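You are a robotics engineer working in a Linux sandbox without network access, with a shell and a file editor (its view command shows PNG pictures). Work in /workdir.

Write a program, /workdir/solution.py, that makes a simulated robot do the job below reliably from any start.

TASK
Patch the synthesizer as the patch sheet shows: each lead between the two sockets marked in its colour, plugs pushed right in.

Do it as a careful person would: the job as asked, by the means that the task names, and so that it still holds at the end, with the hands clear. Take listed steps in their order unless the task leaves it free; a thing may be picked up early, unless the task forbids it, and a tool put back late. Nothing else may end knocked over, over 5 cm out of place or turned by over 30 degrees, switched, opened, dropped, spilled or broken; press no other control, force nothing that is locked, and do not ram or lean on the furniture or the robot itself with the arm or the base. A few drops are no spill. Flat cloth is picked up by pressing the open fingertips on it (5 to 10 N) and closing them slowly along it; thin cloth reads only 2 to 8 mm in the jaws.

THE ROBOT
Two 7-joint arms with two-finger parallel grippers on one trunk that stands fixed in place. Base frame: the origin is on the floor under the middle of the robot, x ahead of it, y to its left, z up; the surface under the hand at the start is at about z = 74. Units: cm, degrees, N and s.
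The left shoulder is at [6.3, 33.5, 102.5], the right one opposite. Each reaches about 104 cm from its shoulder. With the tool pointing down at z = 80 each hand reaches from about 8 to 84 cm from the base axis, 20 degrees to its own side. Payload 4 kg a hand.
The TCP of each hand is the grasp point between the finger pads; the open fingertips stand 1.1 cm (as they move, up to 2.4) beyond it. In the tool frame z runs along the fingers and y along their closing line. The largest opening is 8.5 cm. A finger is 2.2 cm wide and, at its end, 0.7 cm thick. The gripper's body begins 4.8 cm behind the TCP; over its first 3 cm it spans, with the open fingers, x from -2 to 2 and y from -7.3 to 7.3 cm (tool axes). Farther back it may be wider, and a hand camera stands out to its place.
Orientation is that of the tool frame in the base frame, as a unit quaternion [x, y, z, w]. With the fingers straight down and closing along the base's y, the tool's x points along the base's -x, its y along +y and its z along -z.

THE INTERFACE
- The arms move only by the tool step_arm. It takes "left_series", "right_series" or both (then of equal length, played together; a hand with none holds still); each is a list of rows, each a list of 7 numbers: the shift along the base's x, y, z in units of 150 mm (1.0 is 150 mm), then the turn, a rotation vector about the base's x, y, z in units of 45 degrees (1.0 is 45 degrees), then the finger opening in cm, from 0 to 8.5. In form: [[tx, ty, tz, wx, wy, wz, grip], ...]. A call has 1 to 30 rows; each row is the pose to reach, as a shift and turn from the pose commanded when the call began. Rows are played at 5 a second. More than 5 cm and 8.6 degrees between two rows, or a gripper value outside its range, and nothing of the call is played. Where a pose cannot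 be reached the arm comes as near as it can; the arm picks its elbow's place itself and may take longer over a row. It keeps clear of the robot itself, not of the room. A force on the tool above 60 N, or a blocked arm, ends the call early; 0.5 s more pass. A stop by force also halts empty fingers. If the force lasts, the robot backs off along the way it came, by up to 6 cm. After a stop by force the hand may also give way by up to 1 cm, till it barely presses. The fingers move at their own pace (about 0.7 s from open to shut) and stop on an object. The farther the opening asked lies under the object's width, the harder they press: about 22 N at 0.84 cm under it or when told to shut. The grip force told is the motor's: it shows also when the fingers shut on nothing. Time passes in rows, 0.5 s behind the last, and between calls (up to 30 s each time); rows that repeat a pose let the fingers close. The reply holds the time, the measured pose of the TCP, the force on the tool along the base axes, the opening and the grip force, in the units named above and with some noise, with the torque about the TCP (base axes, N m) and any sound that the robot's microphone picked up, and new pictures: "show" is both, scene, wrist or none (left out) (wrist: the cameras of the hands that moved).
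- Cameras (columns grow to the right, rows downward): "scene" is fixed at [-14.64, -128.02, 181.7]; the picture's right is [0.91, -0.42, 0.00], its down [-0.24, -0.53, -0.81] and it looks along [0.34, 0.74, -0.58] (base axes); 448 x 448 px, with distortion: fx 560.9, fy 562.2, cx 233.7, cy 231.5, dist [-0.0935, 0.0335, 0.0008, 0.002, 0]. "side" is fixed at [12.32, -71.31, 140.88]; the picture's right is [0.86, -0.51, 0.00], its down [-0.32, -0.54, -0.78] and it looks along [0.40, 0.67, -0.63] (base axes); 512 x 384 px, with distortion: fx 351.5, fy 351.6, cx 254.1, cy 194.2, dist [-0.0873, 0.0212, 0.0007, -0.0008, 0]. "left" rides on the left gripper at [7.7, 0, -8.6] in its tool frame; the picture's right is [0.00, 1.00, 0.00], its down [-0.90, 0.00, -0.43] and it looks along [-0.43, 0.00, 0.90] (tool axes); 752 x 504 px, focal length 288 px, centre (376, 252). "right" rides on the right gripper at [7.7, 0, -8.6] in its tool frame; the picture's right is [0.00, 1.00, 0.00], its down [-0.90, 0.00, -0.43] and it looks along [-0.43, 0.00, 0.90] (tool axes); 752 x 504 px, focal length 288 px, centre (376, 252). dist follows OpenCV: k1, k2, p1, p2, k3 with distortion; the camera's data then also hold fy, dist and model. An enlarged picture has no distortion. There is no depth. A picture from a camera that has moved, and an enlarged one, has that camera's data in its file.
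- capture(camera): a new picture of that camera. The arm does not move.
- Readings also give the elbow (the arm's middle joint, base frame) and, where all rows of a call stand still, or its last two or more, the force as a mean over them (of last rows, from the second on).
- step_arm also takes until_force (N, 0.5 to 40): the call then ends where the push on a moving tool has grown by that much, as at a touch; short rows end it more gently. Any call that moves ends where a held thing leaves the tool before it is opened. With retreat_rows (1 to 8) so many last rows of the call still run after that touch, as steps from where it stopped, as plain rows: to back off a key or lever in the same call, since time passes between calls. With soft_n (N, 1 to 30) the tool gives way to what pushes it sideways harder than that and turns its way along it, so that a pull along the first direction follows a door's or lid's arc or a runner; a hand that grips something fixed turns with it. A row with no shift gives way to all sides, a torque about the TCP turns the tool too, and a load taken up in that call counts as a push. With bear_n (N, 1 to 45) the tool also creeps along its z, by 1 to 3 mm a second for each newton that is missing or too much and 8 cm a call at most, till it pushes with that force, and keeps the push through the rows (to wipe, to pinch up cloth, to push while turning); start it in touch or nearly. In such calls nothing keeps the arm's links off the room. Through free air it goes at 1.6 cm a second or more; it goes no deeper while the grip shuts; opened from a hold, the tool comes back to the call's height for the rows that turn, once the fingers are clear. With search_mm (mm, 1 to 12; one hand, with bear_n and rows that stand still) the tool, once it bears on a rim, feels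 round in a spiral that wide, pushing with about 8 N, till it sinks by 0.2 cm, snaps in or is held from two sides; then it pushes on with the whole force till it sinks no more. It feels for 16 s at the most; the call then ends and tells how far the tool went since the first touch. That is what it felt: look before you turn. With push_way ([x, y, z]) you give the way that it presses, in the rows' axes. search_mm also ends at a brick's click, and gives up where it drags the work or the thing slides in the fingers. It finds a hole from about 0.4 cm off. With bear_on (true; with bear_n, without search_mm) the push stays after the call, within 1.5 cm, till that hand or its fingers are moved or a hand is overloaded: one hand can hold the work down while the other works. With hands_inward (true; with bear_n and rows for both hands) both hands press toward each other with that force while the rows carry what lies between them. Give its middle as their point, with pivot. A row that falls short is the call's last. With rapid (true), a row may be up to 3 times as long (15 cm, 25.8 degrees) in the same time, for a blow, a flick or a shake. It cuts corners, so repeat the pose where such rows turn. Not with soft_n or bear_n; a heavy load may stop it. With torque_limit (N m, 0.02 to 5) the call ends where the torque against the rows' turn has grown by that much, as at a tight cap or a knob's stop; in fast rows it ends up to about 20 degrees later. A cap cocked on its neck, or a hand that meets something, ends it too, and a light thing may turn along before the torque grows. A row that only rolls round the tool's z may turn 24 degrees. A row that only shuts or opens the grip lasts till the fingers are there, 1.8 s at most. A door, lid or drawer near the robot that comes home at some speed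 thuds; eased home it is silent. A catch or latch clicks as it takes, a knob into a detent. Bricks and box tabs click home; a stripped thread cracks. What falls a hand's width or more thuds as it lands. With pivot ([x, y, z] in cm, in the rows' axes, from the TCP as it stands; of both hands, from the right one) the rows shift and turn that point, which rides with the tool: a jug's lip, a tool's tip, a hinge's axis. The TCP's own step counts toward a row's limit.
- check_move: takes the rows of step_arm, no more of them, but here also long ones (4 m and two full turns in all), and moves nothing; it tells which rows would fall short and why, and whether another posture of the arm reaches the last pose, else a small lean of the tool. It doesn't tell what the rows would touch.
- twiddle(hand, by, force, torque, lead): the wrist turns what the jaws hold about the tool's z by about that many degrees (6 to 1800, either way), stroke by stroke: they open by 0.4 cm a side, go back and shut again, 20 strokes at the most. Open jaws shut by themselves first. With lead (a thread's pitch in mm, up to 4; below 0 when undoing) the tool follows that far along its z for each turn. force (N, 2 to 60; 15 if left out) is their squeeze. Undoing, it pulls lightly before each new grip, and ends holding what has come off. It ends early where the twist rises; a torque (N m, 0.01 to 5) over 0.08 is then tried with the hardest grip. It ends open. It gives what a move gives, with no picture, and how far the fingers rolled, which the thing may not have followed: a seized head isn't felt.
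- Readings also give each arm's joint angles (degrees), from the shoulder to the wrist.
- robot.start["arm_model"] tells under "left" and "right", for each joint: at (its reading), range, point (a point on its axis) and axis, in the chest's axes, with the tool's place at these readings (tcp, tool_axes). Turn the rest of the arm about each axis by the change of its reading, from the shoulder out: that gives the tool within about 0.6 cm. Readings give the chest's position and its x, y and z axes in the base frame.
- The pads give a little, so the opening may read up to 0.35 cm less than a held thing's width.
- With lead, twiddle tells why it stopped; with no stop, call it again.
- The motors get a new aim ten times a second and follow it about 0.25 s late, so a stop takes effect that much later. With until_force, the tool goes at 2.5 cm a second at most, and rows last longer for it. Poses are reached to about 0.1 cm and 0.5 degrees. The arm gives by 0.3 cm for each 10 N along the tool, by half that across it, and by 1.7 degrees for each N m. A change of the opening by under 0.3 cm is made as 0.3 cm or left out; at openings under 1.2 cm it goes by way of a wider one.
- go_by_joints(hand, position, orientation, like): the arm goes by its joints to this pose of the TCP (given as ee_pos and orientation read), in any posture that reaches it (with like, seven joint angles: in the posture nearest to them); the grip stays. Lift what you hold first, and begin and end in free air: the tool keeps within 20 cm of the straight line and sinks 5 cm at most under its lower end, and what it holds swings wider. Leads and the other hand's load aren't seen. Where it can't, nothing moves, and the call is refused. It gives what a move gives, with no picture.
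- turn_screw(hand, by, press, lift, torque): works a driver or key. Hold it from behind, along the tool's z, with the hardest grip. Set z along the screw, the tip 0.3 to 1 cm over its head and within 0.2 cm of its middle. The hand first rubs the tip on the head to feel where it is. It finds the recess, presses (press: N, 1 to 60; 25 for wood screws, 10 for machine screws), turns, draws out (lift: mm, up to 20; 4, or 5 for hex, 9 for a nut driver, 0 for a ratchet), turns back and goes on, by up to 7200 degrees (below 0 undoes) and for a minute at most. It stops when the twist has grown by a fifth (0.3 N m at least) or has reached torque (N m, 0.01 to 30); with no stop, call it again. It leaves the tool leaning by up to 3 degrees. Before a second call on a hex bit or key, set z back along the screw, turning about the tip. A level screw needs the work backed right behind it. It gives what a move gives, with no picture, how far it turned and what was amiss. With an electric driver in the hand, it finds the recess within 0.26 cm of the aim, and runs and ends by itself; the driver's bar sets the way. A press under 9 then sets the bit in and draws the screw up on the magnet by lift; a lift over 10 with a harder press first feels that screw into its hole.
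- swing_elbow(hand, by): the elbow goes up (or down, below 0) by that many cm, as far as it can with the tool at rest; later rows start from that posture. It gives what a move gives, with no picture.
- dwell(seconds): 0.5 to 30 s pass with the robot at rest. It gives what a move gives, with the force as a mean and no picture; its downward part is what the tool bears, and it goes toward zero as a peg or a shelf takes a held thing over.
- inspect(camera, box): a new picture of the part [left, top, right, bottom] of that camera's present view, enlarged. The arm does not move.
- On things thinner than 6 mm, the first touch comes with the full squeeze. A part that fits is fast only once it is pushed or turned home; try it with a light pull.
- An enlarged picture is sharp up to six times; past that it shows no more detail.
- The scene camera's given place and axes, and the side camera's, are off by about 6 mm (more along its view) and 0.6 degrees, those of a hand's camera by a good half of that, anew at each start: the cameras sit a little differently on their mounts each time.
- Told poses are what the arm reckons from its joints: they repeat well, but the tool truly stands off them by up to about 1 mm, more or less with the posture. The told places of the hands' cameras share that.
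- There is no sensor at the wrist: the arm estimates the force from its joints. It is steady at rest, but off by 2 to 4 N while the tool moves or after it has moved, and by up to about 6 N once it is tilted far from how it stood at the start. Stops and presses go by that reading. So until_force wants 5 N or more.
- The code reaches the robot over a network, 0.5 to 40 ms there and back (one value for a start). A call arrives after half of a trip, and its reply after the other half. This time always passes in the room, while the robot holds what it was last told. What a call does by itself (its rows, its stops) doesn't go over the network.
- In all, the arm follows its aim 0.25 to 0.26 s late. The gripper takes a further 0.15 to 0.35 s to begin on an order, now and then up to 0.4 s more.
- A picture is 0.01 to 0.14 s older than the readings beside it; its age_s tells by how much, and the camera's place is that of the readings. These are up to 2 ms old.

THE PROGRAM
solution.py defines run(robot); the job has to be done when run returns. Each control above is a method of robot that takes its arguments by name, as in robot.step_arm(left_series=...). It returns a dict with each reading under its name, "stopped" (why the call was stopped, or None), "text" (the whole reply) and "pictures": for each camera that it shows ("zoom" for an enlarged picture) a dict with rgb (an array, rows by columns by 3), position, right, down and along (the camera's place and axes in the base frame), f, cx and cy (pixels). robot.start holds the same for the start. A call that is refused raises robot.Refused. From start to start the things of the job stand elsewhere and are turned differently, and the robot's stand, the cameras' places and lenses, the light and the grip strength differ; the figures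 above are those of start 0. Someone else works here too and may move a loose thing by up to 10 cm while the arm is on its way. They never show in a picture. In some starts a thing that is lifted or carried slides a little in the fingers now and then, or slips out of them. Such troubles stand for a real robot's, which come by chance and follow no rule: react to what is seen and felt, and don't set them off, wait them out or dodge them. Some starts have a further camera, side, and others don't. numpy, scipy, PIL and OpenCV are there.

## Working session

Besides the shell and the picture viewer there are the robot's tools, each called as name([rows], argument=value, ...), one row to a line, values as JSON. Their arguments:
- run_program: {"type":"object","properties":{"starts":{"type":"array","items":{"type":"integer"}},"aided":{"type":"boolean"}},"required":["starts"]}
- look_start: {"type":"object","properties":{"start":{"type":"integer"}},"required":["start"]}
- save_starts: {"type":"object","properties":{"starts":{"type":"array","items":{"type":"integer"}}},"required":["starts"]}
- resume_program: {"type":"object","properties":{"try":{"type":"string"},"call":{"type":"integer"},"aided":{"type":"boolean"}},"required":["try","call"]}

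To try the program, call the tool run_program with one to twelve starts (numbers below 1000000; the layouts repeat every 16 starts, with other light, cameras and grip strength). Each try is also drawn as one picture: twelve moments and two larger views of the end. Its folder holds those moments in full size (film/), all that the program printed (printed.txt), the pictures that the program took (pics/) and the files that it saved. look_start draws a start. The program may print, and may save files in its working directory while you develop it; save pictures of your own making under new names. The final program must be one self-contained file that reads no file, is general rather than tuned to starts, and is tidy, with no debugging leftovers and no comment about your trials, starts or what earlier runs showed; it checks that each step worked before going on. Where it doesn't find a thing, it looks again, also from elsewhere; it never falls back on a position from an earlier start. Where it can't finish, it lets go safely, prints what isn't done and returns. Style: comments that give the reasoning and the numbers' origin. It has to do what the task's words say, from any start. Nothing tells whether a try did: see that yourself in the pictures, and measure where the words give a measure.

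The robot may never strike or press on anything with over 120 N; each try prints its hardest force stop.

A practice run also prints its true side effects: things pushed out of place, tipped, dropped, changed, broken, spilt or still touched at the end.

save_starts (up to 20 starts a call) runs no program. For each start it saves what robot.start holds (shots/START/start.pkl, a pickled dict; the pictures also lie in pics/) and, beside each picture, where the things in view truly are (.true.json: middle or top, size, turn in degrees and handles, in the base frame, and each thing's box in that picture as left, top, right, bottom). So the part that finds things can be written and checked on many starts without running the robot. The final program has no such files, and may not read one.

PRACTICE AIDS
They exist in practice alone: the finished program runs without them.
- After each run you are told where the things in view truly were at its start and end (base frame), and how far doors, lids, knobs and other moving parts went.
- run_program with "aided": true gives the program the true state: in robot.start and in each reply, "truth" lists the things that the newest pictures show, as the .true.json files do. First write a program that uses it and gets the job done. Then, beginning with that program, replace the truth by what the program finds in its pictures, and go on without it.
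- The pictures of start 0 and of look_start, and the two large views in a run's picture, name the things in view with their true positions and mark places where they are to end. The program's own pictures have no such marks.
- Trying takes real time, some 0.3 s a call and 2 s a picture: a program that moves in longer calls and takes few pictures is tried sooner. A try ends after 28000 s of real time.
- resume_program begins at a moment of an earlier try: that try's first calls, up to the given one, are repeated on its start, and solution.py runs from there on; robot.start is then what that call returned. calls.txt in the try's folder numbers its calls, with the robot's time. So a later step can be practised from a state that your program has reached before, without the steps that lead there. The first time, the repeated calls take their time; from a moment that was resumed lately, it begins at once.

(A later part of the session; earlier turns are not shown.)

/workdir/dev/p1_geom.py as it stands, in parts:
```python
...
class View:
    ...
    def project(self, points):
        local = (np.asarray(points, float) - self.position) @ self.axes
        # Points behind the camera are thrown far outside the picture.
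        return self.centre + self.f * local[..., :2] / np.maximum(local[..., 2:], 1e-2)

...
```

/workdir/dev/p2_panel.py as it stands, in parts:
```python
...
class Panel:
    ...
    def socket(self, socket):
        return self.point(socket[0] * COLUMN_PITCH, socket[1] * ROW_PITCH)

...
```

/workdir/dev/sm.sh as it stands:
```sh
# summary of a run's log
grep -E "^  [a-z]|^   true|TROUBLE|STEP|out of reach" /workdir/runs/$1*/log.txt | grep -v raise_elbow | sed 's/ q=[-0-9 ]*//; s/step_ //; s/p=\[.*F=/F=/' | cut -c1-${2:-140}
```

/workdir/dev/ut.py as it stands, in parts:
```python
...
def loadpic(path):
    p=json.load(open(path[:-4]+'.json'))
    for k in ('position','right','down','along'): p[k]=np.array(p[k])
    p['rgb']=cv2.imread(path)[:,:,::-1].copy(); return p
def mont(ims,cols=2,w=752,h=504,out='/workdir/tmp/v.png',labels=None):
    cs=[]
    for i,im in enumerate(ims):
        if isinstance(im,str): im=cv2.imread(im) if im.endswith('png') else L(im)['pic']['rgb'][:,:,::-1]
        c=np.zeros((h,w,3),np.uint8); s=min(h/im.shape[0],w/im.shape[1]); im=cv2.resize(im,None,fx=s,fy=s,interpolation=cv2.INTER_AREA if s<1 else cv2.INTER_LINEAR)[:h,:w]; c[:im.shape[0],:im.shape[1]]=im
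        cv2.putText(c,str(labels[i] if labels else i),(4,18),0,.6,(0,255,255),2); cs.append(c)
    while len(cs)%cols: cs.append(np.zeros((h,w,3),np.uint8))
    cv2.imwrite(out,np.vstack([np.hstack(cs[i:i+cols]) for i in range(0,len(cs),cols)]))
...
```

```bash
cd /workdir/dev; sh sm.sh 013_start8 170 | head -150
```

```text
  touch 79.25
  rings 12 0.8376391530036926
  rings 11 0.7168715000152588
  rings 12 0.6807778477668762
  rings 12 0.741243839263916
  mount left [-0.17135, 0.419, 0.42277, -0.00232, -0.00197, -0.00167] [30.94 35.51 79.24] 15.311327263284948 0.3470492622726098
  rings 12 0.7186846137046814
  rings 11 0.6848095059394836
  rings 10 0.5956735610961914
  mount right [0.15773, -0.00547, -0.59101, -0.00299, 0.00051, 0.00567] [30.98 35.51 79.24] 15.34923668299133 0.2081732404516785
STEP yellow pick
  found [(np.float64(0.79), array([ 29.21, -12.15,  76.22]), 180), (np.float64(0.7), array([29.2 , -8.32, 76.16]), 180)]
  plug [ 28.93 -12.    74.78] [-1.    0.    0.01] 0.8939096267190569
   true [32.6, -12.0, 74.7] -90.0 90 err [0.03 0.   0.04] est tilt 90.5 bearing 180
STEP yellow hand_over_first
  handing [-0.08  0.13 -0.03] 0.31392751005485603 0.7972508591065293
   true [40.3, -6.0, 114.2] 89.0 45 err [-0.11  0.15  0.09] est tilt 45.3 bearing -90
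STEP yellow catch
  hanging [ 0.43 -0.29 -0.57] 0.9012738853503185
   true [38.4, -3.2, 87.8] -22.0 2 err [-0.01 -0.18  0.16] est tilt 1.6 bearing 16
STEP yellow plug_first
  rings 12
  front 3.0600000000000023
   true [39.7, 26.6, 103.5] 170.0 25 err [-0.13 -0.05  0.01] est tilt 25.0 bearing -10
  ring [388.6  168.29] [-0.03  0.02  0.  ]
   true [38.8, 26.6, 85.7] 179.0 1 err [-0.08 -0.04  0.22] est tilt 0.3 bearing -85
  touch [-0.13 -0.   -0.15] [1.8  0.08 6.18]
  depth 0.8250492713778925
  pushed 2.3760660496292587
  pushed 3.8306318886842803
STEP yellow hand_over_second
  handing [ 0.01  0.14 -0.18] 1.7984156620499099 0.9398998330550918
   true [34.8, 14.3, 94.8] -16.0 44 err [-0.06  0.07  0.05] est tilt 44.2 bearing -91
STEP yellow plug_second
  rings 8
  front 2.960000000000002
   true [32.1, 29.8, 98.6] -40.0 20 err [-0.01  0.17  0.02] est tilt 19.7 bearing -111
  ring [383.81 170.24] [-0.06  0.04  0.  ]
   true [32.4, 30.2, 85.8] -42.0 0 err [-0.03  0.09  0.08] est tilt 0.2 bearing -148
  touch [ 0.01  0.04 -0.04] [1.82 0.07 6.19]
  depth 0.6602345879981044
  pushed 3.5920537589709056
STEP green pick
  found [(np.float64(0.88), array([28.53, -4.63, 74.27]), -153), (np.float64(0.89), array([26.32, -1.05, 74.04]), -154)]
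  plug [26.64 -1.68 74.72] [-0.85 -0.52 -0.  ] 0.9216061185468452
   true [29.7, 0.3, 74.7] 122.0 90 err [ 0.09 -0.04  0.03] est tilt 89.9 bearing -148
STEP green hand_over_first
TROUBLE green the lead is caught on something
STEP green hand_over_first
  handing [-0.12 -0.23  0.84] 26.440291072439194 0.8911917098445595
   true [40.4, -5.4, 113.8] 118.0 73 err [-0.1   0.08  0.03] est tilt 71.3 bearing -90
STEP green catch
  hanging [ 0.29  0.05 -0.47] 0.9225806451612903
   true [38.5, -2.7, 88.0] -63.0 2 err [ 0.02 -0.1   0.09] est tilt 2.4 bearing -108
STEP green plug_first
  rings 3
  front 3.1200000000000023
   true [41.0, 21.4, 103.4] -180.0 26 err [-0.13 -0.03  0.13] est tilt 24.9 bearing -11
  ring None [0. 0. 0.]
   true [40.2, 21.6, 85.7] 169.0 2 err [-0.   -0.02  0.27] est tilt 0.5 bearing -93
  touch [-0.17  0.06 -0.2 ] [1.7  0.06 6.14]
  depth 0.0
  searched 0.0741316565531207 [-0.59  0.21 -0.07]
TROUBLE green the pin did not find the socket
STEP green plug_first
  rings 3
  front 3.000000000000002
   true [41.0, 21.3, 103.5] -180.0 31 err [-0.23  0.09 -0.13] est tilt 24.8 bearing -12
  ring None [0. 0. 0.]
   true [40.5, 21.6, 85.8] -171.0 7 err [-0.37  0.01  0.06] est tilt 0.7 bearing -100
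  touch [0.04 0.   0.04] [1.6  0.06 6.39]
  depth 0.020070076587714425
  searched 0.03285208347024593 [-0.68  0.13 -0.03]
TROUBLE green the pin did not find the socket
STEP green hand_over_first
  handing [ 0.04  0.11 -0.11] 2.1537012036546463 0.7844827586206896
   true [40.3, -6.3, 114.4] -52.0 50 err [-0.07  0.11  0.04] est tilt 49.6 bearing -90
STEP green catch
  hanging [0.54 1.32 1.29] 0.7941470146179199
   true [38.6, -3.0, 89.6] 103.0 25 err [ 0.02 -0.2   0.07] est tilt 22.4 bearing 91
STEP green plug_first
  rings 3
  front 3.0600000000000023
   true [41.0, 21.4, 103.5] 25.0 27 err [-0.14 -0.06  0.07] est tilt 24.8 bearing -11
  ring None [0. 0. 0.]
   true [40.2, 21.7, 85.7] 52.0 2 err [-0.08 -0.11  0.19] est tilt 0.5 bearing -74
  touch [-0.1  -0.04 -0.12] [1.78 0.09 6.17]
  depth -0.029955795073490776
  searched 0.0448681126712529 [ 0.17  0.61 -0.04]
TROUBLE green the pin did not find the socket
STEP green plug_first
  rings 4
  front 3.1400000000000023
   true [41.0, 21.3, 103.5] 26.0 20 err [-0.15 -0.06 -0.04] est tilt 24.9 bearing -11
  ring None [0. 0. 0.]
   true [40.3, 21.7, 85.7] 15.0 5 err [-0.1  -0.03  0.21] est tilt 0.3 bearing -119
  touch [-0.12  0.04 -0.14] [1.67 0.09 6.19]
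  depth -0.020000000000010232
  searched 1.0860521203422309 [-0.86  0.01 -1.09]
  pushed 1.7130591920472682
  pushed 3.84738747362573
STEP green hand_over_second
TROUBLE green the plug has turned too far in the fingers
STEP green hand_over_second
TROUBLE green the plug has turned too far in the fingers
STEP green unplug
  rings 3
STEP green catch
  hanging [0.74 0.95 0.8 ] 0.8893235896585687
   true [38.9, -3.1, 89.0] 98.0 23 err [-0.05 -0.15  0.17] est tilt 19.7 bearing 89
STEP green plug_first
  rings 4
  front None
   true [40.4, 21.5, 103.3] 27.0 24 err [0.57 0.06 0.23] est tilt 24.6 bearing -10
  ring None [0. 0. 0.]
   true [39.5, 21.6, 85.9] 15.0 0 err [ 0.59 -0.07 -0.02] est tilt 0.1 bearing -2
  touch [ 0.06 -0.02  0.07] [ 1.77 -0.11  6.23]
  depth 1.340765681726495
  pushed 3.761704205323227
STEP green hand_over_second
  handing [-0.26  0.21 -0.09] 3.539499837662843 0.540084388185654
   true [36.2, 8.3, 95.3] 99.0 22 err [-0.18  0.08  0.16] est tilt 22.5 bearing -95
  handing [ 0.12 -0.96  2.74] 33.52886207423841 0.21123075301745045
   true [36.2, 8.3, 95.3] 99.0 22 err [-0.03  0.66  1.49] est tilt 58.8 bearing -88
  handing [-0.28  0.18 -0.13] 3.572243542196831 0.572938689217759
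   true [36.2, 8.3, 95.3] 99.0 22 err [-0.18  0.07  0.12] est tilt 22.8 bearing -96
  handing [ 0.22 -0.93  3.4 ] 41.418351523495836 0.17139849766023182
   true [36.2, 8.3, 95.3] 99.0 22 err [-0.04  0.92  1.7 ] est tilt 66.6 bearing -86
TROUBLE green the plug was not seen in the right hand
STEP green hand_over_second
  handing [-0.33  0.18 -0.14] 3.571926631766895 0.5204918032786885
   true [36.2, 8.5, 95.2] 98.0 21 err [-0.24 -0.03  0.08] est tilt 22.4 bearing -96
  handing [-0.22 -0.3   2.54] 24.54138447972974 0.27894759393600094
   true [36.2, 8.5, 95.2] 98.0 21 err [-0.11  0.89  1.74] est tilt 49.3 bearing -93
  handing [-0.3   0.21 -0.1 ] 3.566174993931245 0.5183673469387755
   true [36.2, 8.5, 95.2] 98.0 21 err [-0.23 -0.01  0.12] est tilt 22.1 bearing -95
  handing [ 0.22 -1.11  3.77] 46.02734725203799 0.19430595255314617
   true [36.2, 8.5, 95.2] 98.0 21 err [-0.09  0.76  1.78] est tilt 70.9 bearing -86
TROUBLE green the plug was not seen in the right hand
STEP green unplug
  rings 3
STEP green catch
  hanging [0.96 0.83 0.64] 0.8975694626569748
   true [39.0, -3.4, 89.0] 92.0 24 err [-0.07 -0.12  0.12] est tilt 20.1 bearing 86
STEP green plug_first
  rings 4
  front None
   true [40.5, 21.5, 103.3] 28.0 25 err [ 0.45 -0.01  0.27] est tilt 25.3 bearing -10
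  ring None [0. 0. 0.]
   true [39.6, 21.6, 85.9] 15.0 0 err [ 0.58 -0.07  0.01] est tilt 0.5 bearing -8
```

```bash
cd /workdir/runs/013_start8; ls | head -30; ls pics | wc -l; grep -n "PIC" log.txt | sed -n 20,50p; cat printed.txt | head -40
```

```text
calls.txt
film
film.png
log.txt
pics
printed.txt
rec_044_lying.pkl
rec_057_handing.pkl
rec_070_hanging.pkl
rec_098_handing.pkl
rec_1008_lying.pkl
rec_1052_lying.pkl
rec_1076_lying.pkl
rec_1096_lying.pkl
rec_1116_lying.pkl
rec_1137_lying.pkl
rec_1184_lying.pkl
rec_1213_lying.pkl
rec_130_lying.pkl
rec_146_handing.pkl
rec_159_hanging.pkl
rec_201_handing.pkl
rec_214_hanging.pkl
rec_279_hanging.pkl
rec_333_hanging.pkl
rec_387_hanging.pkl
rec_429_lying.pkl
rec_442_handing.pkl
rec_455_hanging.pkl
rec_497_handing.pkl
484
128:#96 PIC left hand_over_second>take_over>sight_given>look_closely
130:#98 PIC left hand_over_second>take_over>sight_given>look_closely
142:#107 PIC left plug_second>check_panel>look
144:#108 PIC left plug_second>check_grip>look_closely
148:#110 PIC left plug_second>insert>look_closely
167:#123 PIC right pick>seek>aim>look
173:#128 PIC right pick>look_closely
175:#130 PIC right pick>look_closely
194:#144 PIC left hand_over_first>take_over>sight_given>look_closely
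196:#146 PIC left hand_over_first>take_over>sight_given>look_closely
210:#157 PIC right catch>look_closely
212:#159 PIC right catch>look_closely
221:#165 PIC left plug_first>check_panel>look
223:#166 PIC left plug_first>check_grip>look_closely
227:#168 PIC left plug_first>insert>look_closely
245:#179 PIC left plug_first>check_panel>look
247:#180 PIC left plug_first>check_grip>look_closely
251:#182 PIC left plug_first>insert>look_closely
275:#199 PIC left hand_over_first>take_over>sight_given>look_closely
277:#201 PIC left hand_over_first>take_over>sight_given>look_closely
291:#212 PIC right catch>look_closely
293:#214 PIC right catch>look_closely
302:#220 PIC left plug_first>check_panel>look
304:#221 PIC left plug_first>check_grip>look_closely
308:#223 PIC left plug_first>insert>look_closely
326:#234 PIC left plug_first>check_panel>look
328:#235 PIC left plug_first>check_grip>look_closely
332:#237 PIC left plug_first>insert>look_closely
373:#266 PIC left unplug>check_panel>look
386:#277 PIC right catch>look_closely
388:#279 PIC right catch>look_closely
green lead: the lead is caught on something
green lead: the pin did not find the socket
green lead: the pin did not find the socket
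green lead: the pin did not find the socket
green lead: the plug has turned too far in the fingers
green lead: the plug has turned too far in the fingers
green lead: the plug was not seen in the right hand
green lead: the plug was not seen in the right hand
green lead: the plug was not seen in the right hand
green lead: the plug was not seen in the right hand
green lead: the pin did not find the socket
green lead: the plug has turned too far in the fingers
red lead: the pin did not find the socket
red lead: the pin did not find the socket
red lead: the pin did not find the socket
red lead: the pin did not find the socket
red lead: the plug has turned too far in the fingers
red lead: the plug has turned too far in the fingers
red lead: no loose plug was found
red lead: no loose plug was found
red lead: no loose plug was found
red lead: no loose plug was found
red lead: no loose plug was found
red lead: no loose plug was found
blue lead: the pin did not find the socket
blue lead: the pin did not find the socket
blue lead: the pin did not find the socket
blue lead: the pin did not find the socket
blue lead: the plug has turned too far in the fingers
blue lead: the plug has turned too far in the fingers
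blue lead: the pin did not find the socket
blue lead: the pin did not find the socket
blue lead: the plug was not seen in the right hand
blue lead: the plug was not seen in the right hand
blue lead: the plug was not seen again from close by
blue lead: the plug was not seen again from close by
purple lead: no loose plug was found
purple lead: the plug was not seen again from close by
purple lead: the fingers came down on something
purple lead: no loose plug was found
```

View /workdir/runs/013_start8/film.png

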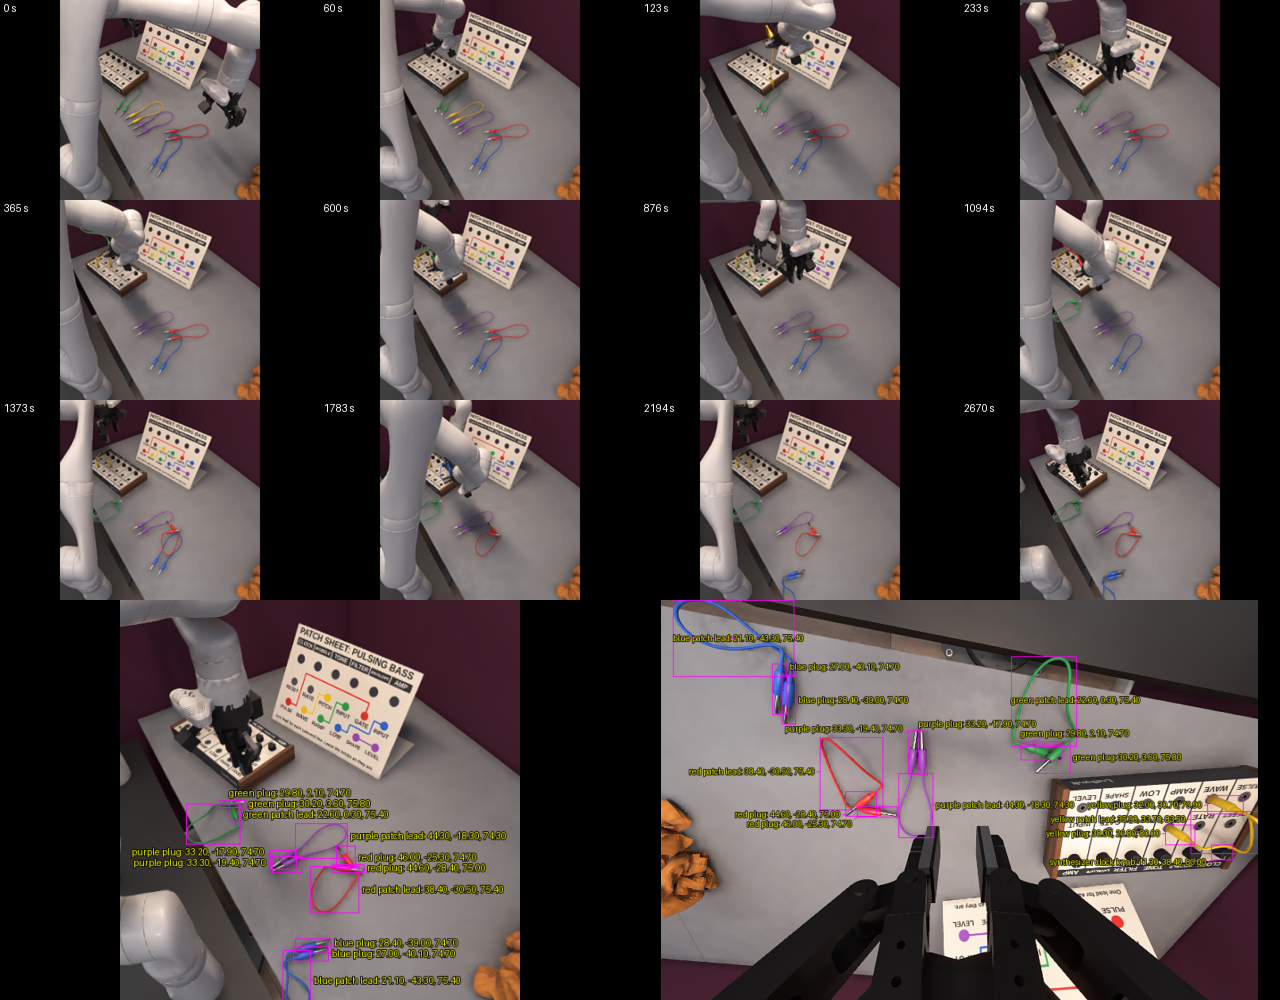

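```bash
cd /workdir/dev; sed -n 165,245p /workdir/runs/013_start8/log.txt | cut -c1-210; cat ut.py; ls /workdir/runs/013_start8/pics | sed -n 18,36p
```

```text
#121 t=261 step_ l park_left>travel p=[ 34.3   34.37 115.22] y=110 l=-0 F=[-1.0, -0.8, -0.6] w=2.43 q=32 -6 31 92 3 93 69 
#122 t=266 step_ r aim>travel p=[ 38.46 -20.92 106.48] y=-180 l=-5 F=[-0.2, -0.8, 0.5] w=8.52 q=31 2 10 102 1 72 -21 
#123 PIC right pick>seek>aim>look
#124 t=266 swing r pick>seek>raise_elbow p=[ 38.44 -20.91 106.51] y=-180 l=-5 F=[-0.2, -1.0, 0.6] w=8.52 q=31 2 10 102 1 72 -21 right hand out of reach, approached as far as the arm can: row 1
  found [(np.float64(0.88), array([28.53, -4.63, 74.27]), -153), (np.float64(0.89), array([26.32, -1.05, 74.04]), -154)]
#125 t=272 step_ r pick p=[ 33.   -10.73 105.33] y=-77 l=-3 F=[-0.1, -0.4, -0.1] w=2.25 q=35 5 -2 100 -2 74 66 
#126 t=277 step_ r pick p=[ 27.47  -0.47 103.96] y=26 l=-0 F=[-0.8, -1.1, 1.2] w=2.25 q=42 13 -18 93 4 74 145 
#127 t=278 step_ r pick p=[29.71 -4.98 94.61] y=26 l=0 F=[-0.4, 0.9, 2.1] w=2.25 q=36 16 -16 109 5 56 151 
#128 PIC right pick>look_closely
#129 t=280 step_ r pick p=[25.29  4.13 94.54] y=26 l=0 F=[-0.7, -0.1, 0.6] w=2.25 q=51 22 -17 100 8 59 136 
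#130 PIC right pick>look_closely
  plug [26.64 -1.68 74.72] [-0.85 -0.52 -0.  ] 0.9216061185468452
   true [29.7, 0.3, 74.7] 122.0 90 err [ 0.09 -0.04  0.03] est tilt 89.9 bearing -148
#131 t=282 step_ r pick p=[27.84 -1.05 82.57] y=31 l=-0 F=[0.7, -0.8, 1.4] w=2.25 q=45 30 -15 115 12 36 144 
#132 t=285 step_ r pick p=[27.79 -1.   78.56] y=32 l=0 F=[-0.7, -0.1, 0.5] w=2.25 q=46 35 -13 117 15 29 142 
#133 t=287 step_ r pick p=[27.76 -0.92 76.58] y=32 l=0 F=[-0.1, 0.3, 1.7] w=2.25 q=47 38 -12 117 17 26 140 
#134 t=289 step_ r pick>set_grip>rest p=[27.77 -0.92 76.58] y=32 l=0 F=[0.0, 0.3, 1.7] w=0.63 q=47 38 -12 117 17 26 140 
STEP green hand_over_first
#135 t=291 step_ r hand_over_first>lift p=[28.44 -0.69 80.37] y=32 l=0 F=[3.9, 2.1, -1.9] w=0.63 q=46 33 -13 115 13 32 144 stopped in row 5 (right hand): force
TROUBLE green the lead is caught on something
#136 t=293 step_ l back_off>rest p=[ 34.32  34.39 115.22] y=110 l=-0 F=[0.1, 0.8, 0.7] w=2.43 q=32 -6 31 92 3 93 69 
#137 t=294 step_ r back_off>rest p=[28.44 -0.69 80.36] y=32 l=0 F=[3.9, 2.0, -1.9] w=0.63 q=46 33 -13 115 13 32 144 
STEP green hand_over_first
#138 t=308 step_ r hand_over_first>lift p=[ 29.88  -0.8  114.57] y=32 l=-0 F=[-1.0, -0.6, -1.9] w=0.63 q=38 13 -20 74 4 94 154 
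#139 t=313 step_ r hand_over_first>travel p=[ 32.71  -2.98 114.39] y=-51 l=-0 F=[-0.3, 0.7, -0.6] w=0.63 q=42 13 -9 74 2 93 79 
#140 t=318 step_ r hand_over_first>travel p=[ 37.64  -6.86 114.21] y=166 l=-0 F=[-1.3, 0.6, 0.2] w=0.63 q=50 13 14 74 -3 93 -50 
#141 t=322 step_ r hand_over_first>travel p=[ 40.16  -8.97 113.99] y=90 l=-0 F=[0.7, 1.2, 0.6] w=0.63 q=55 15 28 73 -7 94 -118 
#142 t=325 step_ r hand_over_first>travel p=[ 40.34  -8.95 114.08] y=90 l=45 F=[-1.1, 1.3, 2.6] w=0.63 q=33 6 33 101 -49 80 -79 
#143 t=329 step_ l sight_given>travel p=[ 45.4   -0.62 124.77] y=90 l=-25 F=[-0.3, 0.8, 1.0] w=4.05 q=38 21 20 48 -31 101 62 
#144 PIC left hand_over_first>take_over>sight_given>look_closely
#145 t=331 step_ l sight_given>travel p=[ 35.51  -0.57 124.81] y=89 l=-25 F=[-1.3, -0.7, 0.4] w=4.05 q=47 8 16 67 -23 92 55 
#146 PIC left hand_over_first>take_over>sight_given>look_closely
  handing [-0.12 -0.23  0.84] 26.440291072439194 0.8911917098445595
   true [40.4, -5.4, 113.8] 118.0 73 err [-0.1   0.08  0.03] est tilt 71.3 bearing -90
#147 t=333 step_ l hand_over_first>take_over p=[ 40.37   3.45 120.15] y=90 l=-51 F=[0.4, -0.4, 2.9] w=4.05 q=30 5 24 94 -54 80 93 
#148 t=334 step_ l hand_over_first>take_over p=[ 40.28  -0.61 116.93] y=90 l=-51 F=[-1.0, 0.6, 1.4] w=4.05 q=33 7 20 98 -56 72 94 
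#149 t=336 step_ l hand_over_first>take_over p=[ 40.29  -2.87 115.18] y=90 l=-51 F=[-0.1, 0.1, 2.3] w=4.05 q=35 9 19 100 -58 68 95 
#150 t=338 step_ l hand_over_first>take_over>set_grip>rest p=[ 40.32  -2.85 115.18] y=90 l=-51 F=[0.7, -0.3, 2.4] w=1.35 q=35 8 19 100 -58 67 96 
#151 t=340 step_ r take_over>let_go>set_grip>rest p=[ 40.3   -8.92 114.09] y=90 l=45 F=[-1.9, 0.5, 2.4] w=2.49 q=33 6 33 101 -49 80 -79 
#152 t=342 step_ r take_over>shift p=[ 40.19 -13.94 118.99] y=90 l=45 F=[-0.4, 0.1, 1.2] w=2.49 q=28 4 36 94 -47 91 -80 
STEP green catch
#153 t=344 step_ r catch>travel p=[ 37.28 -20.91 106.03] y=90 l=45 F=[-1.1, 1.2, 1.6] w=3.99 q=20 9 44 114 -47 85 -50 
#154 t=348 step_ l catch>travel p=[ 43.34  -4.9  119.03] y=160 l=-25 F=[-0.7, -0.4, 0.3] w=1.35 q=68 15 22 69 6 76 -28 
#155 t=349 step_ r catch p=[ 38.2  -16.97  98.81] y=90 l=60 F=[-1.7, 1.9, 4.0] w=3.99 q=10 27 39 125 -64 89 -23 
#156 t=351 step_ r catch p=[ 34.18 -14.02  86.92] y=90 l=90 F=[-0.6, 2.8, 6.2] w=3.99 q=-10 71 16 127 -71 99 21 
#157 PIC right catch>look_closely
#158 t=353 step_ r catch p=[ 42.14 -14.02  86.88] y=90 l=90 F=[-1.6, 4.0, 3.7] w=3.99 q=-10 68 11 114 -75 99 5 
#159 PIC right catch>look_closely
  hanging [ 0.29  0.05 -0.47] 0.9225806451612903
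   true [38.5, -2.7, 88.0] -63.0 2 err [ 0.02 -0.1   0.09] est tilt 2.4 bearing -108
#160 t=355 step_ r catch p=[38.45 -9.02 85.67] y=90 l=90 F=[0.1, 2.4, 4.8] w=3.99 q=-6 70 8 122 -80 95 13 
#161 t=357 step_ r catch p=[38.57 -4.17 85.77] y=90 l=90 F=[-1.3, 3.2, 4.7] w=3.99 q=-1 70 4 123 -87 93 13 
#162 t=359 step_ r catch>set_grip>rest p=[38.57 -4.17 85.77] y=90 l=90 F=[-1.2, 3.4, 4.7] w=0.6 q=-1 70 4 123 -87 93 13 
#163 t=362 step_ l catch>carry p=[ 40.17  -2.92 106.2 ] y=170 l=-5 F=[-0.6, -0.7, 0.7] w=1.35 q=61 23 21 76 -5 78 -32 
STEP green plug_first
#164 t=365 step_ l plug_first>carry p=[ 40.15  21.52 106.25] y=170 l=-5 F=[0.0, 0.5, 1.2] w=1.35 q=45 3 28 101 -1 71 -7 
#165 PIC left plug_first>check_panel>look
  rings 3
#166 PIC left plug_first>check_grip>look_closely
  front 3.1200000000000023
   true [41.0, 21.4, 103.4] -180.0 26 err [-0.13 -0.03  0.13] est tilt 24.9 bearing -11
#167 t=373 step_ l plug_first p=[40.65 21.44 88.63] y=160 l=20 F=[-0.4, -0.1, 0.3] w=1.35 q=37 34 27 98 -12 71 15 
#168 PIC left plug_first>insert>look_closely
  ring None [0. 0. 0.]
   true [40.2, 21.6, 85.7] 169.0 2 err [-0.   -0.02  0.27] est tilt 0.5 bearing -93
#169 t=374 step_ l insert>feel_tip p=[42.25 20.89 86.78] y=160 l=20 F=[-1.3, 0.5, 0.3] w=1.35 q=35 38 26 95 -14 71 16 
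#170 t=377 step_ l feel_tip>shift p=[42.24 20.84 85.8 ] y=160 l=20 F=[-0.9, 0.0, -0.4] w=1.35 q=35 39 26 96 -14 69 16 stopped in row 11 (left hand): force
  touch [-0.17  0.06 -0.2 ] [1.7  0.06 6.14]
#171 t=378 step_ l feel_tip>shift p=[42.21 20.85 86.57] y=160 l=20 F=[0.1, 0.8, -0.9] w=1.35 q=35 38 26 95 -13 70 16 
#172 t=379 step_ l plug_first>insert p=[40.81 21.43 86.45] y=160 l=20 F=[0.4, 0.3, -0.8] w=1.35 q=36 37 26 98 -13 68 16 
#173 t=381 step_ l insert>shift p=[40.82 21.43 85.8 ] y=160 l=20 F=[-1.0, -0.8, 0.4] w=1.35 q=36 37 26 99 -13 68 16 stopped in row 9 (left hand): force
  depth 0.0
#174 t=398 step_ l plug_first>insert>rest p=[40.19 21.64 85.73] y=160 l=19 F=[0.7, -2.8, 7.1] w=1.41 q=35 36 24 101 -13 66 16 the left tool went since the first touch: [-0.64, 0.24, -0.04]
  searched 0.0741316565531207 [-0.59  0.21 -0.07]
TROUBLE green the pin did not find the socket
#175 t=400 step_ l back_off>rest p=[40.19 21.65 85.73] y=160 l=19 F=[0.4, -2.7, 7.2] w=1.41 q=35 36 24 101 -13 66 16 
#176 t=401 step_ r back_off>rest p=[36.17  6.49 94.31] y=90 l=45 F=[-1.8, 0.7, 3.4] w=0.6 q=35 22 6 121 -78 42 -55 
#177 t=404 step_ l back_off p=[40.1  21.94 92.95] y=160 l=20 F=[-1.7, 1.0, -1.4] w=1.35 q=36 30 26 96 -9 77 13 
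STEP green plug_first
#178 t=406 step_ l plug_first>carry p=[ 40.19  21.53 106.24] y=170 l=-5 F=[-0.3, 0.9, 0.4] w=1.35 q=44 4 26 100 -1 72 -7 
#179 PIC left plug_first>check_panel>look
import pickle,cv2,numpy as np,json,glob,os
np.set_printoptions(precision=2, suppress=True, linewidth=160)
def L(p): return pickle.load(open(p,'rb'))
def ray(pic,u,v):
    d=pic['along']+pic['right']*(u-pic['cx'])/pic['f']+pic['down']*(v-pic['cy'])/pic['f']; return d/np.linalg.norm(d)
def onz(pic,u,v,z):
    d=ray(pic,u,v); return pic['position']+d*(z-pic['position'][2])/d[2]
def proj(pic,P):
    d=np.asarray(P,float)-pic['position']; z=d@pic['along']
    return np.stack([pic['cx']+pic['f']*(d@pic['right'])/z,pic['cy']+pic['f']*(d@pic['down'])/z],-1)
def tri(obs):
    A=np.zeros((3,3));b=np.zeros(3)
    for pic,u,v in obs:
        d=ray(pic,u,v);M=np.eye(3)-np.outer(d,d);A+=M;b+=M@pic['position']
    return np.linalg.solve(A,b)
def loadpic(path):
    p=json.load(open(path[:-4]+'.json'))
    for k in ('position','right','down','along'): p[k]=np.array(p[k])
    p['rgb']=cv2.imread(path)[:,:,::-1].copy(); return p
def mont(ims,cols=2,w=752,h=504,out='/workdir/tmp/v.png',labels=None):
    cs=[]
    for i,im in enumerate(ims):
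        if isinstance(im,str): im=cv2.imread(im) if im.endswith('png') else L(im)['pic']['rgb'][:,:,::-1]
        c=np.zeros((h,w,3),np.uint8); s=min(h/im.shape[0],w/im.shape[1]); im=cv2.resize(im,None,fx=s,fy=s,interpolation=cv2.INTER_AREA if s<1 else cv2.INTER_LINEAR)[:h,:w]; c[:im.shape[0],:im.shape[1]]=im
        cv2.putText(c,str(labels[i] if labels else i),(4,18),0,.6,(0,255,255),2); cs.append(c)
    while len(cs)%cols: cs.append(np.zeros((h,w,3),np.uint8))
    cv2.imwrite(out,np.vstack([np.hstack(cs[i:i+cols]) for i in range(0,len(cs),cols)]))
def overlay(G,view,colour,plugs,scale=6,half=None):
    p0=plugs[0]; c=view.project(p0.at(3.9)); d=np.linalg.norm(p0.middle()-view.position); h=half or int(4.6*view.f/d)
    us=np.arange(-h,h,2*h/420)+c[0]; vs=np.arange(-h,h,2*h/420)+c[1]; U,V=np.meshgrid(us,vs)
    im=cv2.remap(view.rgb[:,:,::-1].copy(),U.astype(np.float32),V.astype(np.float32),cv2.INTER_LINEAR)
    for q in G['edge_pixels'](view,colour,p0.middle(),3.6):
        cv2.circle(im,tuple(((q-c+h)*420/2/h).round().astype(int).tolist()),0,(255,255,255),-1)
    for p,col in zip(plugs,[(0,0,0),(255,255,0),(0,128,255)]):
        g=G['outline_gap'](view,p,np.c_[U.ravel(),V.ravel()]).reshape(U.shape)<0
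        im[cv2.morphologyEx(g.astype(np.uint8),cv2.MORPH_GRADIENT,np.ones((2,2),np.uint8))>0]=col
        cv2.circle(im,tuple(((view.project(p.at(.32))-c+h)*420/2/h).round().astype(int).tolist()),int(.32*view.f/np.linalg.norm(p.tip-view.position)*210/h),col,1)
    return im
028_left.png
030_left.json
030_left.png
038_right.json
038_right.png
040_right.json
040_right.png
042_right.json
042_right.png
046_right.json
046_right.png
054_zoom.json
054_zoom.png
056_zoom.json
056_zoom.png
071_zoom.json
071_zoom.png
073_zoom.json
073_zoom.png
```

```bash
cd /workdir/dev; ls /workdir/runs/013_start8/pics/*.png | head -12; ls /workdir/runs/013_start8/pics/*.png | wc -l; grep -c " PIC " /workdir/runs/013_start8/log.txt; head -5 /workdir/runs/013_start8/calls.txt; sed -n 160,168p /workdir/runs/013_start8/calls.txt | cut -c1-200
```

```text
/workdir/runs/013_start8/pics/000_left.png
/workdir/runs/013_start8/pics/000_right.png
/workdir/runs/013_start8/pics/000_scene.png
/workdir/runs/013_start8/pics/000_side.png
/workdir/runs/013_start8/pics/004_left.png
/workdir/runs/013_start8/pics/007_left.png
/workdir/runs/013_start8/pics/023_left.png
/workdir/runs/013_start8/pics/025_left.png
/workdir/runs/013_start8/pics/028_left.png
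/workdir/runs/013_start8/pics/030_left.png
/workdir/runs/013_start8/pics/038_right.png
/workdir/runs/013_start8/pics/040_right.png
242
238
1 1.6 s step_arm
2 2.5 s step_arm
3 4.6 s step_arm
4 4.6 s capture
5 7.3 s step_arm
160 354.6 s step_arm
161 356.8 s step_arm
162 358.9 s step_arm
163 361.6 s step_arm
164 364.7 s step_arm
165 364.8 s capture
166 364.9 s inspect
167 372.7 s step_arm
168 372.7 s inspect
```

```bash
cd /workdir/dev; cat >> ut.py <<'EOF'
def runpics(prefix):
    run=sorted(glob.glob('/workdir/runs/%s*'%prefix))[-1]
    f=sorted([x for x in glob.glob(run+'/pics/*.png') if not os.path.basename(x).startswith('000_')],key=lambda x:int(os.path.basename(x).split('_')[0]))
    lines=[l for l in open(run+'/log.txt') if ' PIC ' in l]
    if len(f)!=len(lines): print('count mismatch',len(f),len(lines))
    return {int(l.split()[0][1:]):(x,l.strip()) for l,x in zip(lines,f)}
def code(parts=('p1_geom','p2_panel','p3_plug','p4_sheet')):
    G={}
    exec(''.join(open('/workdir/dev/%s.py'%p).read() for p in parts),G); return G
def mounts(prefix):
    run=sorted(glob.glob('/workdir/runs/%s*'%prefix))[-1]; m={}
    import re
    for l in open(run+'/log.txt'):
        if l.startswith('  mount'):
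            a=re.findall(r'\[([^\]]*)\]',l); m[l.split()[1]]=np.array(eval('['+a[0]+']'))
            if l.split()[1]=='left': m['origin']=np.array([float(x) for x in a[1].split()]); m['yaw']=float(l.split(']')[-1].split()[0])
    return m
EOF
cat > zz.py <<'EOF'
import sys
from ut import *
P=runpics(sys.argv[1]); sel=sys.argv[2]
if ':' in sel:
    a,b=[int(x) for x in sel.split(':')]; ks=[k for k in P if a<=k<=b]
else: ks=[int(k) for k in sel.split(',')]
cols=int(sys.argv[3]) if len(sys.argv)>3 else 4; w=int(sys.argv[4]) if len(sys.argv)>4 else 340
mont([P[k][0] for k in ks],cols,w,int(w*.77),labels=[str(k)+' '+P[k][1].split('>')[-2].split()[-1] if '>' in P[k][1] else k for k in ks])
EOF
cat > ov.py <<'EOF'
import sys
from ut import *
G=code(); P=runpics(sys.argv[1]); m=mounts(sys.argv[1]); ims=[]
panel=G['Panel'](m['origin'],m['yaw'])
ks=[int(k) for k in sys.argv[2].split(',')]
for k in ks:
    f,l=P[k]; v=G['View'](loadpic(f),m[l.split()[2]]); im=v.rgb[:,:,::-1].copy()
    for s in G['SOCKETS']:
        pts=v.project(panel.socket(s)+np.array([[np.cos(a),np.sin(a),0] for a in np.linspace(0,6.3,30)])*.94)
        cv2.polylines(im,[pts.round().astype(np.int32)],True,(0,255,0),1)
    ims.append(im)
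mont(ims,2,640,440,labels=ks)
EOF
python3 ov.py 013_start8 107,123,165,168
```

```text
(no output)
```

View /workdir/tmp/v.png

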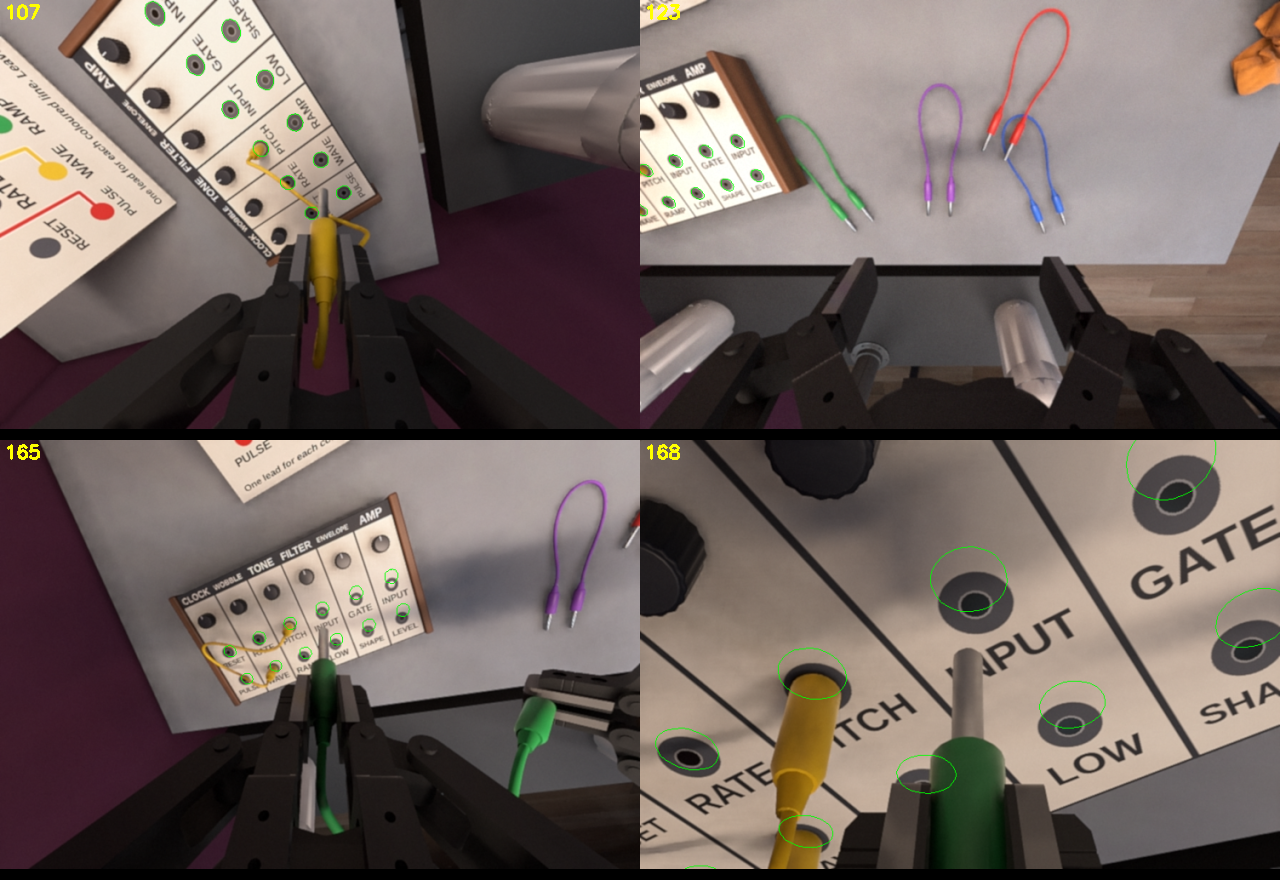

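```bash
cd /workdir/dev; sh sm.sh 013_start3 150 | sed -n 10,140p; cat /workdir/runs/013_start3/printed.txt | tail -20 | cut -c1-200
```

```text
  mount right [0.04718, 0.053, -0.35951, -0.00158, 0.00158, -9e-05] [31.7  37.63 79.17] 22.12298529514951 0.20944896476966984
STEP yellow pick
  found [(np.float64(0.88), array([33.93, -6.95, 74.81]), 178), (np.float64(0.89), array([33.95, -3.  , 74.79]), 178)]
  plug [34.06 -2.95 74.64] [-1.    0.   -0.01] 0.9158512720156555
   true [37.6, -3.0, 74.7] -90.0 90 err [ 0.16  0.05 -0.02] est tilt 89.4 bearing 180
STEP yellow hand_over_first
  handing [-0.12  0.02 -0.06] 1.0303358565117817 0.8797814207650273
   true [42.1, -3.2, 114.2] 83.0 45 err [-0.05  0.11  0.01] est tilt 44.8 bearing -91
STEP yellow catch
  hanging [ 0.35 -0.05 -0.59] 0.9153605015673981
   true [40.3, 0.0, 88.0] -14.0 2 err [ 0.04 -0.13  0.05] est tilt 1.4 bearing -97
STEP yellow plug_first
  rings 11
  front 3.0800000000000023
   true [41.2, 29.7, 103.5] 164.0 24 err [-0.13  0.03  0.07] est tilt 24.5 bearing -10
  ring [366.8  202.83] [-0.02  0.04  0.  ]
   true [40.5, 29.8, 85.7] 175.0 0 err [-0.05 -0.04  0.11] est tilt 0.7 bearing -92
  touch [-0.17 -0.   -0.2 ] [1.73 0.04 6.11]
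  depth 1.055034674303755
  pushed 1.8177734872947866
  pushed 3.831009019442746
STEP yellow hand_over_second
  handing [-0.09  0.01 -0.17] 1.09498894783246 0.9461400359066428
   true [36.3, 17.4, 94.9] -10.0 47 err [-0.1   0.06 -0.1 ] est tilt 47.3 bearing -90
STEP yellow plug_second
  rings 10
  front 3.0200000000000022
   true [33.4, 32.2, 98.6] -34.0 20 err [-0.04  0.1  -0.09] est tilt 20.0 bearing -110
  ring [365.36 205.13] [-0.02  0.03  0.  ]
   true [33.5, 32.7, 85.9] -34.0 0 err [ 0.01  0.08 -0.08] est tilt 0.2 bearing 156
  touch [ 0.01  0.04 -0.05] [1.82 0.08 6.15]
  depth 1.257955739102556
  pushed 3.708622343693605
STEP green pick
  found [(np.float64(0.91), array([43.25, -4.64, 73.54]), 176), (np.float64(0.89), array([43.31, -0.66, 73.64]), 177)]
  plug [43.38 -4.87 74.66] [-1.    0.02  0.  ] 0.9060150375939849
   true [46.9, -5.0, 74.7] -91.0 90 err [ 0.18  0.05 -0.05] est tilt 90.2 bearing 179
STEP green hand_over_first
  handing [-0.22 -0.03 -0.26] 0.3290528924108462 0.8007448789571695
   true [42.1, -3.2, 114.1] 81.0 46 err [-0.06  0.03 -0.09] est tilt 45.7 bearing -91
STEP green catch
  hanging [ 0.52 -0.36 -0.63] 0.867109634551495
   true [40.3, -0.4, 88.0] -16.0 2 err [ 0.04 -0.23 -0.09] est tilt 2.1 bearing 14
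STEP green plug_first
  rings 9
  front 3.1600000000000024
   true [43.2, 24.8, 103.5] 162.0 25 err [-0.12 -0.06 -0.04] est tilt 25.0 bearing -10
  ring None [0. 0. 0.]
   true [42.6, 24.9, 85.7] 153.0 0 err [-0.14  0.01  0.19] est tilt 0.3 bearing -136
  touch [-0.16  0.06 -0.19] [1.74 0.07 6.11]
  depth 0.11877477866639197
  searched 1.6988830752415112 [-0.19  0.02 -1.7 ]
  pushed 1.900287741198241
  pushed 3.798835472837709
STEP green hand_over_second
  handing [-0.19  0.34 -0.12] 2.597310820818464 0.8974358974358975
   true [38.3, 12.6, 94.9] -11.0 44 err [-0.02  0.15 -0.  ] est tilt 43.5 bearing -90
STEP green plug_second
  rings 7
  front 2.900000000000002
   true [35.1, 27.3, 98.5] -55.0 21 err [ 0.08  0.18 -0.04] est tilt 19.9 bearing -130
  ring [365.19 207.89] [0.03 0.05 0.  ]
   true [35.5, 27.6, 85.8] -56.0 1 err [ 0.06  0.17 -0.  ] est tilt 0.5 bearing 129
  touch [-0.01 -0.01  0.01] [1.82 0.07 6.28]
  depth 0.2511877463646499
  searched 1.8344515533779742 [ 0.08  0.06 -1.83]
  pushed 2.9744515533779747
STEP red pick
  found [(np.float64(0.72), array([ 30.02, -30.18,  75.18]), -175), (np.float64(0.87), array([ 29.67, -26.31,  74.67]), -173)]
  plug [ 29.77 -26.24  74.83] [-0.99 -0.1   0.  ] 0.9247967479674797
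   true [33.3, -25.9, 74.7] 96.0 90 err [0.15 0.04 0.12] est tilt 90.2 bearing -174
STEP red hand_over_first
  handing [-0.24  0.07 -0.14] 0.6588570903723516 0.9429097605893186
   true [42.1, -3.0, 114.1] 90.0 45 err [-0.13  0.11  0.04] est tilt 45.0 bearing -91
STEP red catch
  hanging [ 0.52 -0.04 -0.5 ] 0.9006410256410257
   true [40.3, -0.4, 87.9] -11.0 4 err [ 0.05 -0.01  0.04] est tilt 4.1 bearing 43
STEP red plug_first
  rings 7
  front 3.1200000000000023
   true [45.2, 19.9, 103.5] 170.0 24 err [-0.1  -0.04 -0.  ] est tilt 24.5 bearing -10
  ring None [0. 0. 0.]
   true [44.6, 20.0, 85.7] 160.0 0 err [-0.12 -0.03  0.16] est tilt 0.2 bearing -109
  touch [-0.17  0.06 -0.2 ] [1.71 0.07 6.14]
  depth 1.1075568677080838
  pushed 3.821537957859533
STEP red hand_over_second
  handing [-0.3   0.03  0.01] 3.4445739541843285 0.9499105545617174
   true [40.3, 7.4, 95.0] -8.0 43 err [-0.11  0.07  0.03] est tilt 42.9 bearing -90
STEP red plug_second
  rings 0
TROUBLE red the synthesizer has been moved
STEP red plug_second
  rings 0
TROUBLE red the synthesizer has been moved
STEP red unplug
TROUBLE red the left hand fell short of [ 42.2  22.1 103.2 159.9   0. ]
STEP red unplug
  rings 6
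STEP red catch
  hanging [-1.16 -3.42 -1.8 ] 0.0
TROUBLE red the free plug was not seen hanging
STEP red catch
  hanging [ 1.61 -1.55 -2.6 ] 0.01986783621720521
TROUBLE red the free plug was not seen hanging
#326 t=720 l lay_down>travel F=[1.7, 1.7, 1.4] w=1.41left hand out of reach, approached as far as the arm can: row 6 (row 6: the arm would meet the ot
    job.patch_lead(colour)
    ~~~~~~~~~~~~~~^^^^^^^^
  File "solution.py", line 1388, in patch_lead
    self.start_afresh(colour)
    ~~~~~~~~~~~~~~~~~^^^^^^^^
  File "solution.py", line 1360, in start_afresh
    self.lay_down(holding[0])
    ~~~~~~~~~~~~~^^^^^^^^^^^^
  File "solution.py", line 1326, in lay_down
    hand.travel(spot + (10, 0, 38), 90 if hand is self.left else 180)
    ~~~~~~~~~~~^^^^^^^^^^^^^^^^^^^^^^^^^^^^^^^^^^^^^^^^^^^^^^^^^^^^^^
  File "solution.py", line 748, in travel
    self.move(position, yaw, lean)
    ~~~~~~~~~^^^^^^^^^^^^^^^^^^^^^
  File "solution.py", line 735, in move
    return self.rig.move({self: self.pose(position, yaw, lean)}, **options)
           ~~~~~~~~~~~~~^^^^^^^^^^^^^^^^^^^^^^^^^^^^^^^^^^^^^^^^^^^^^^^^^^^
  File "solution.py", line 665, in move
    raise Trouble(f"the {hand.name} hand fell short of {(start + way).round(1)}")
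<run_path>.Trouble: the left hand fell short of [ 47.1 -25.5 112.   90.    0. ]
```

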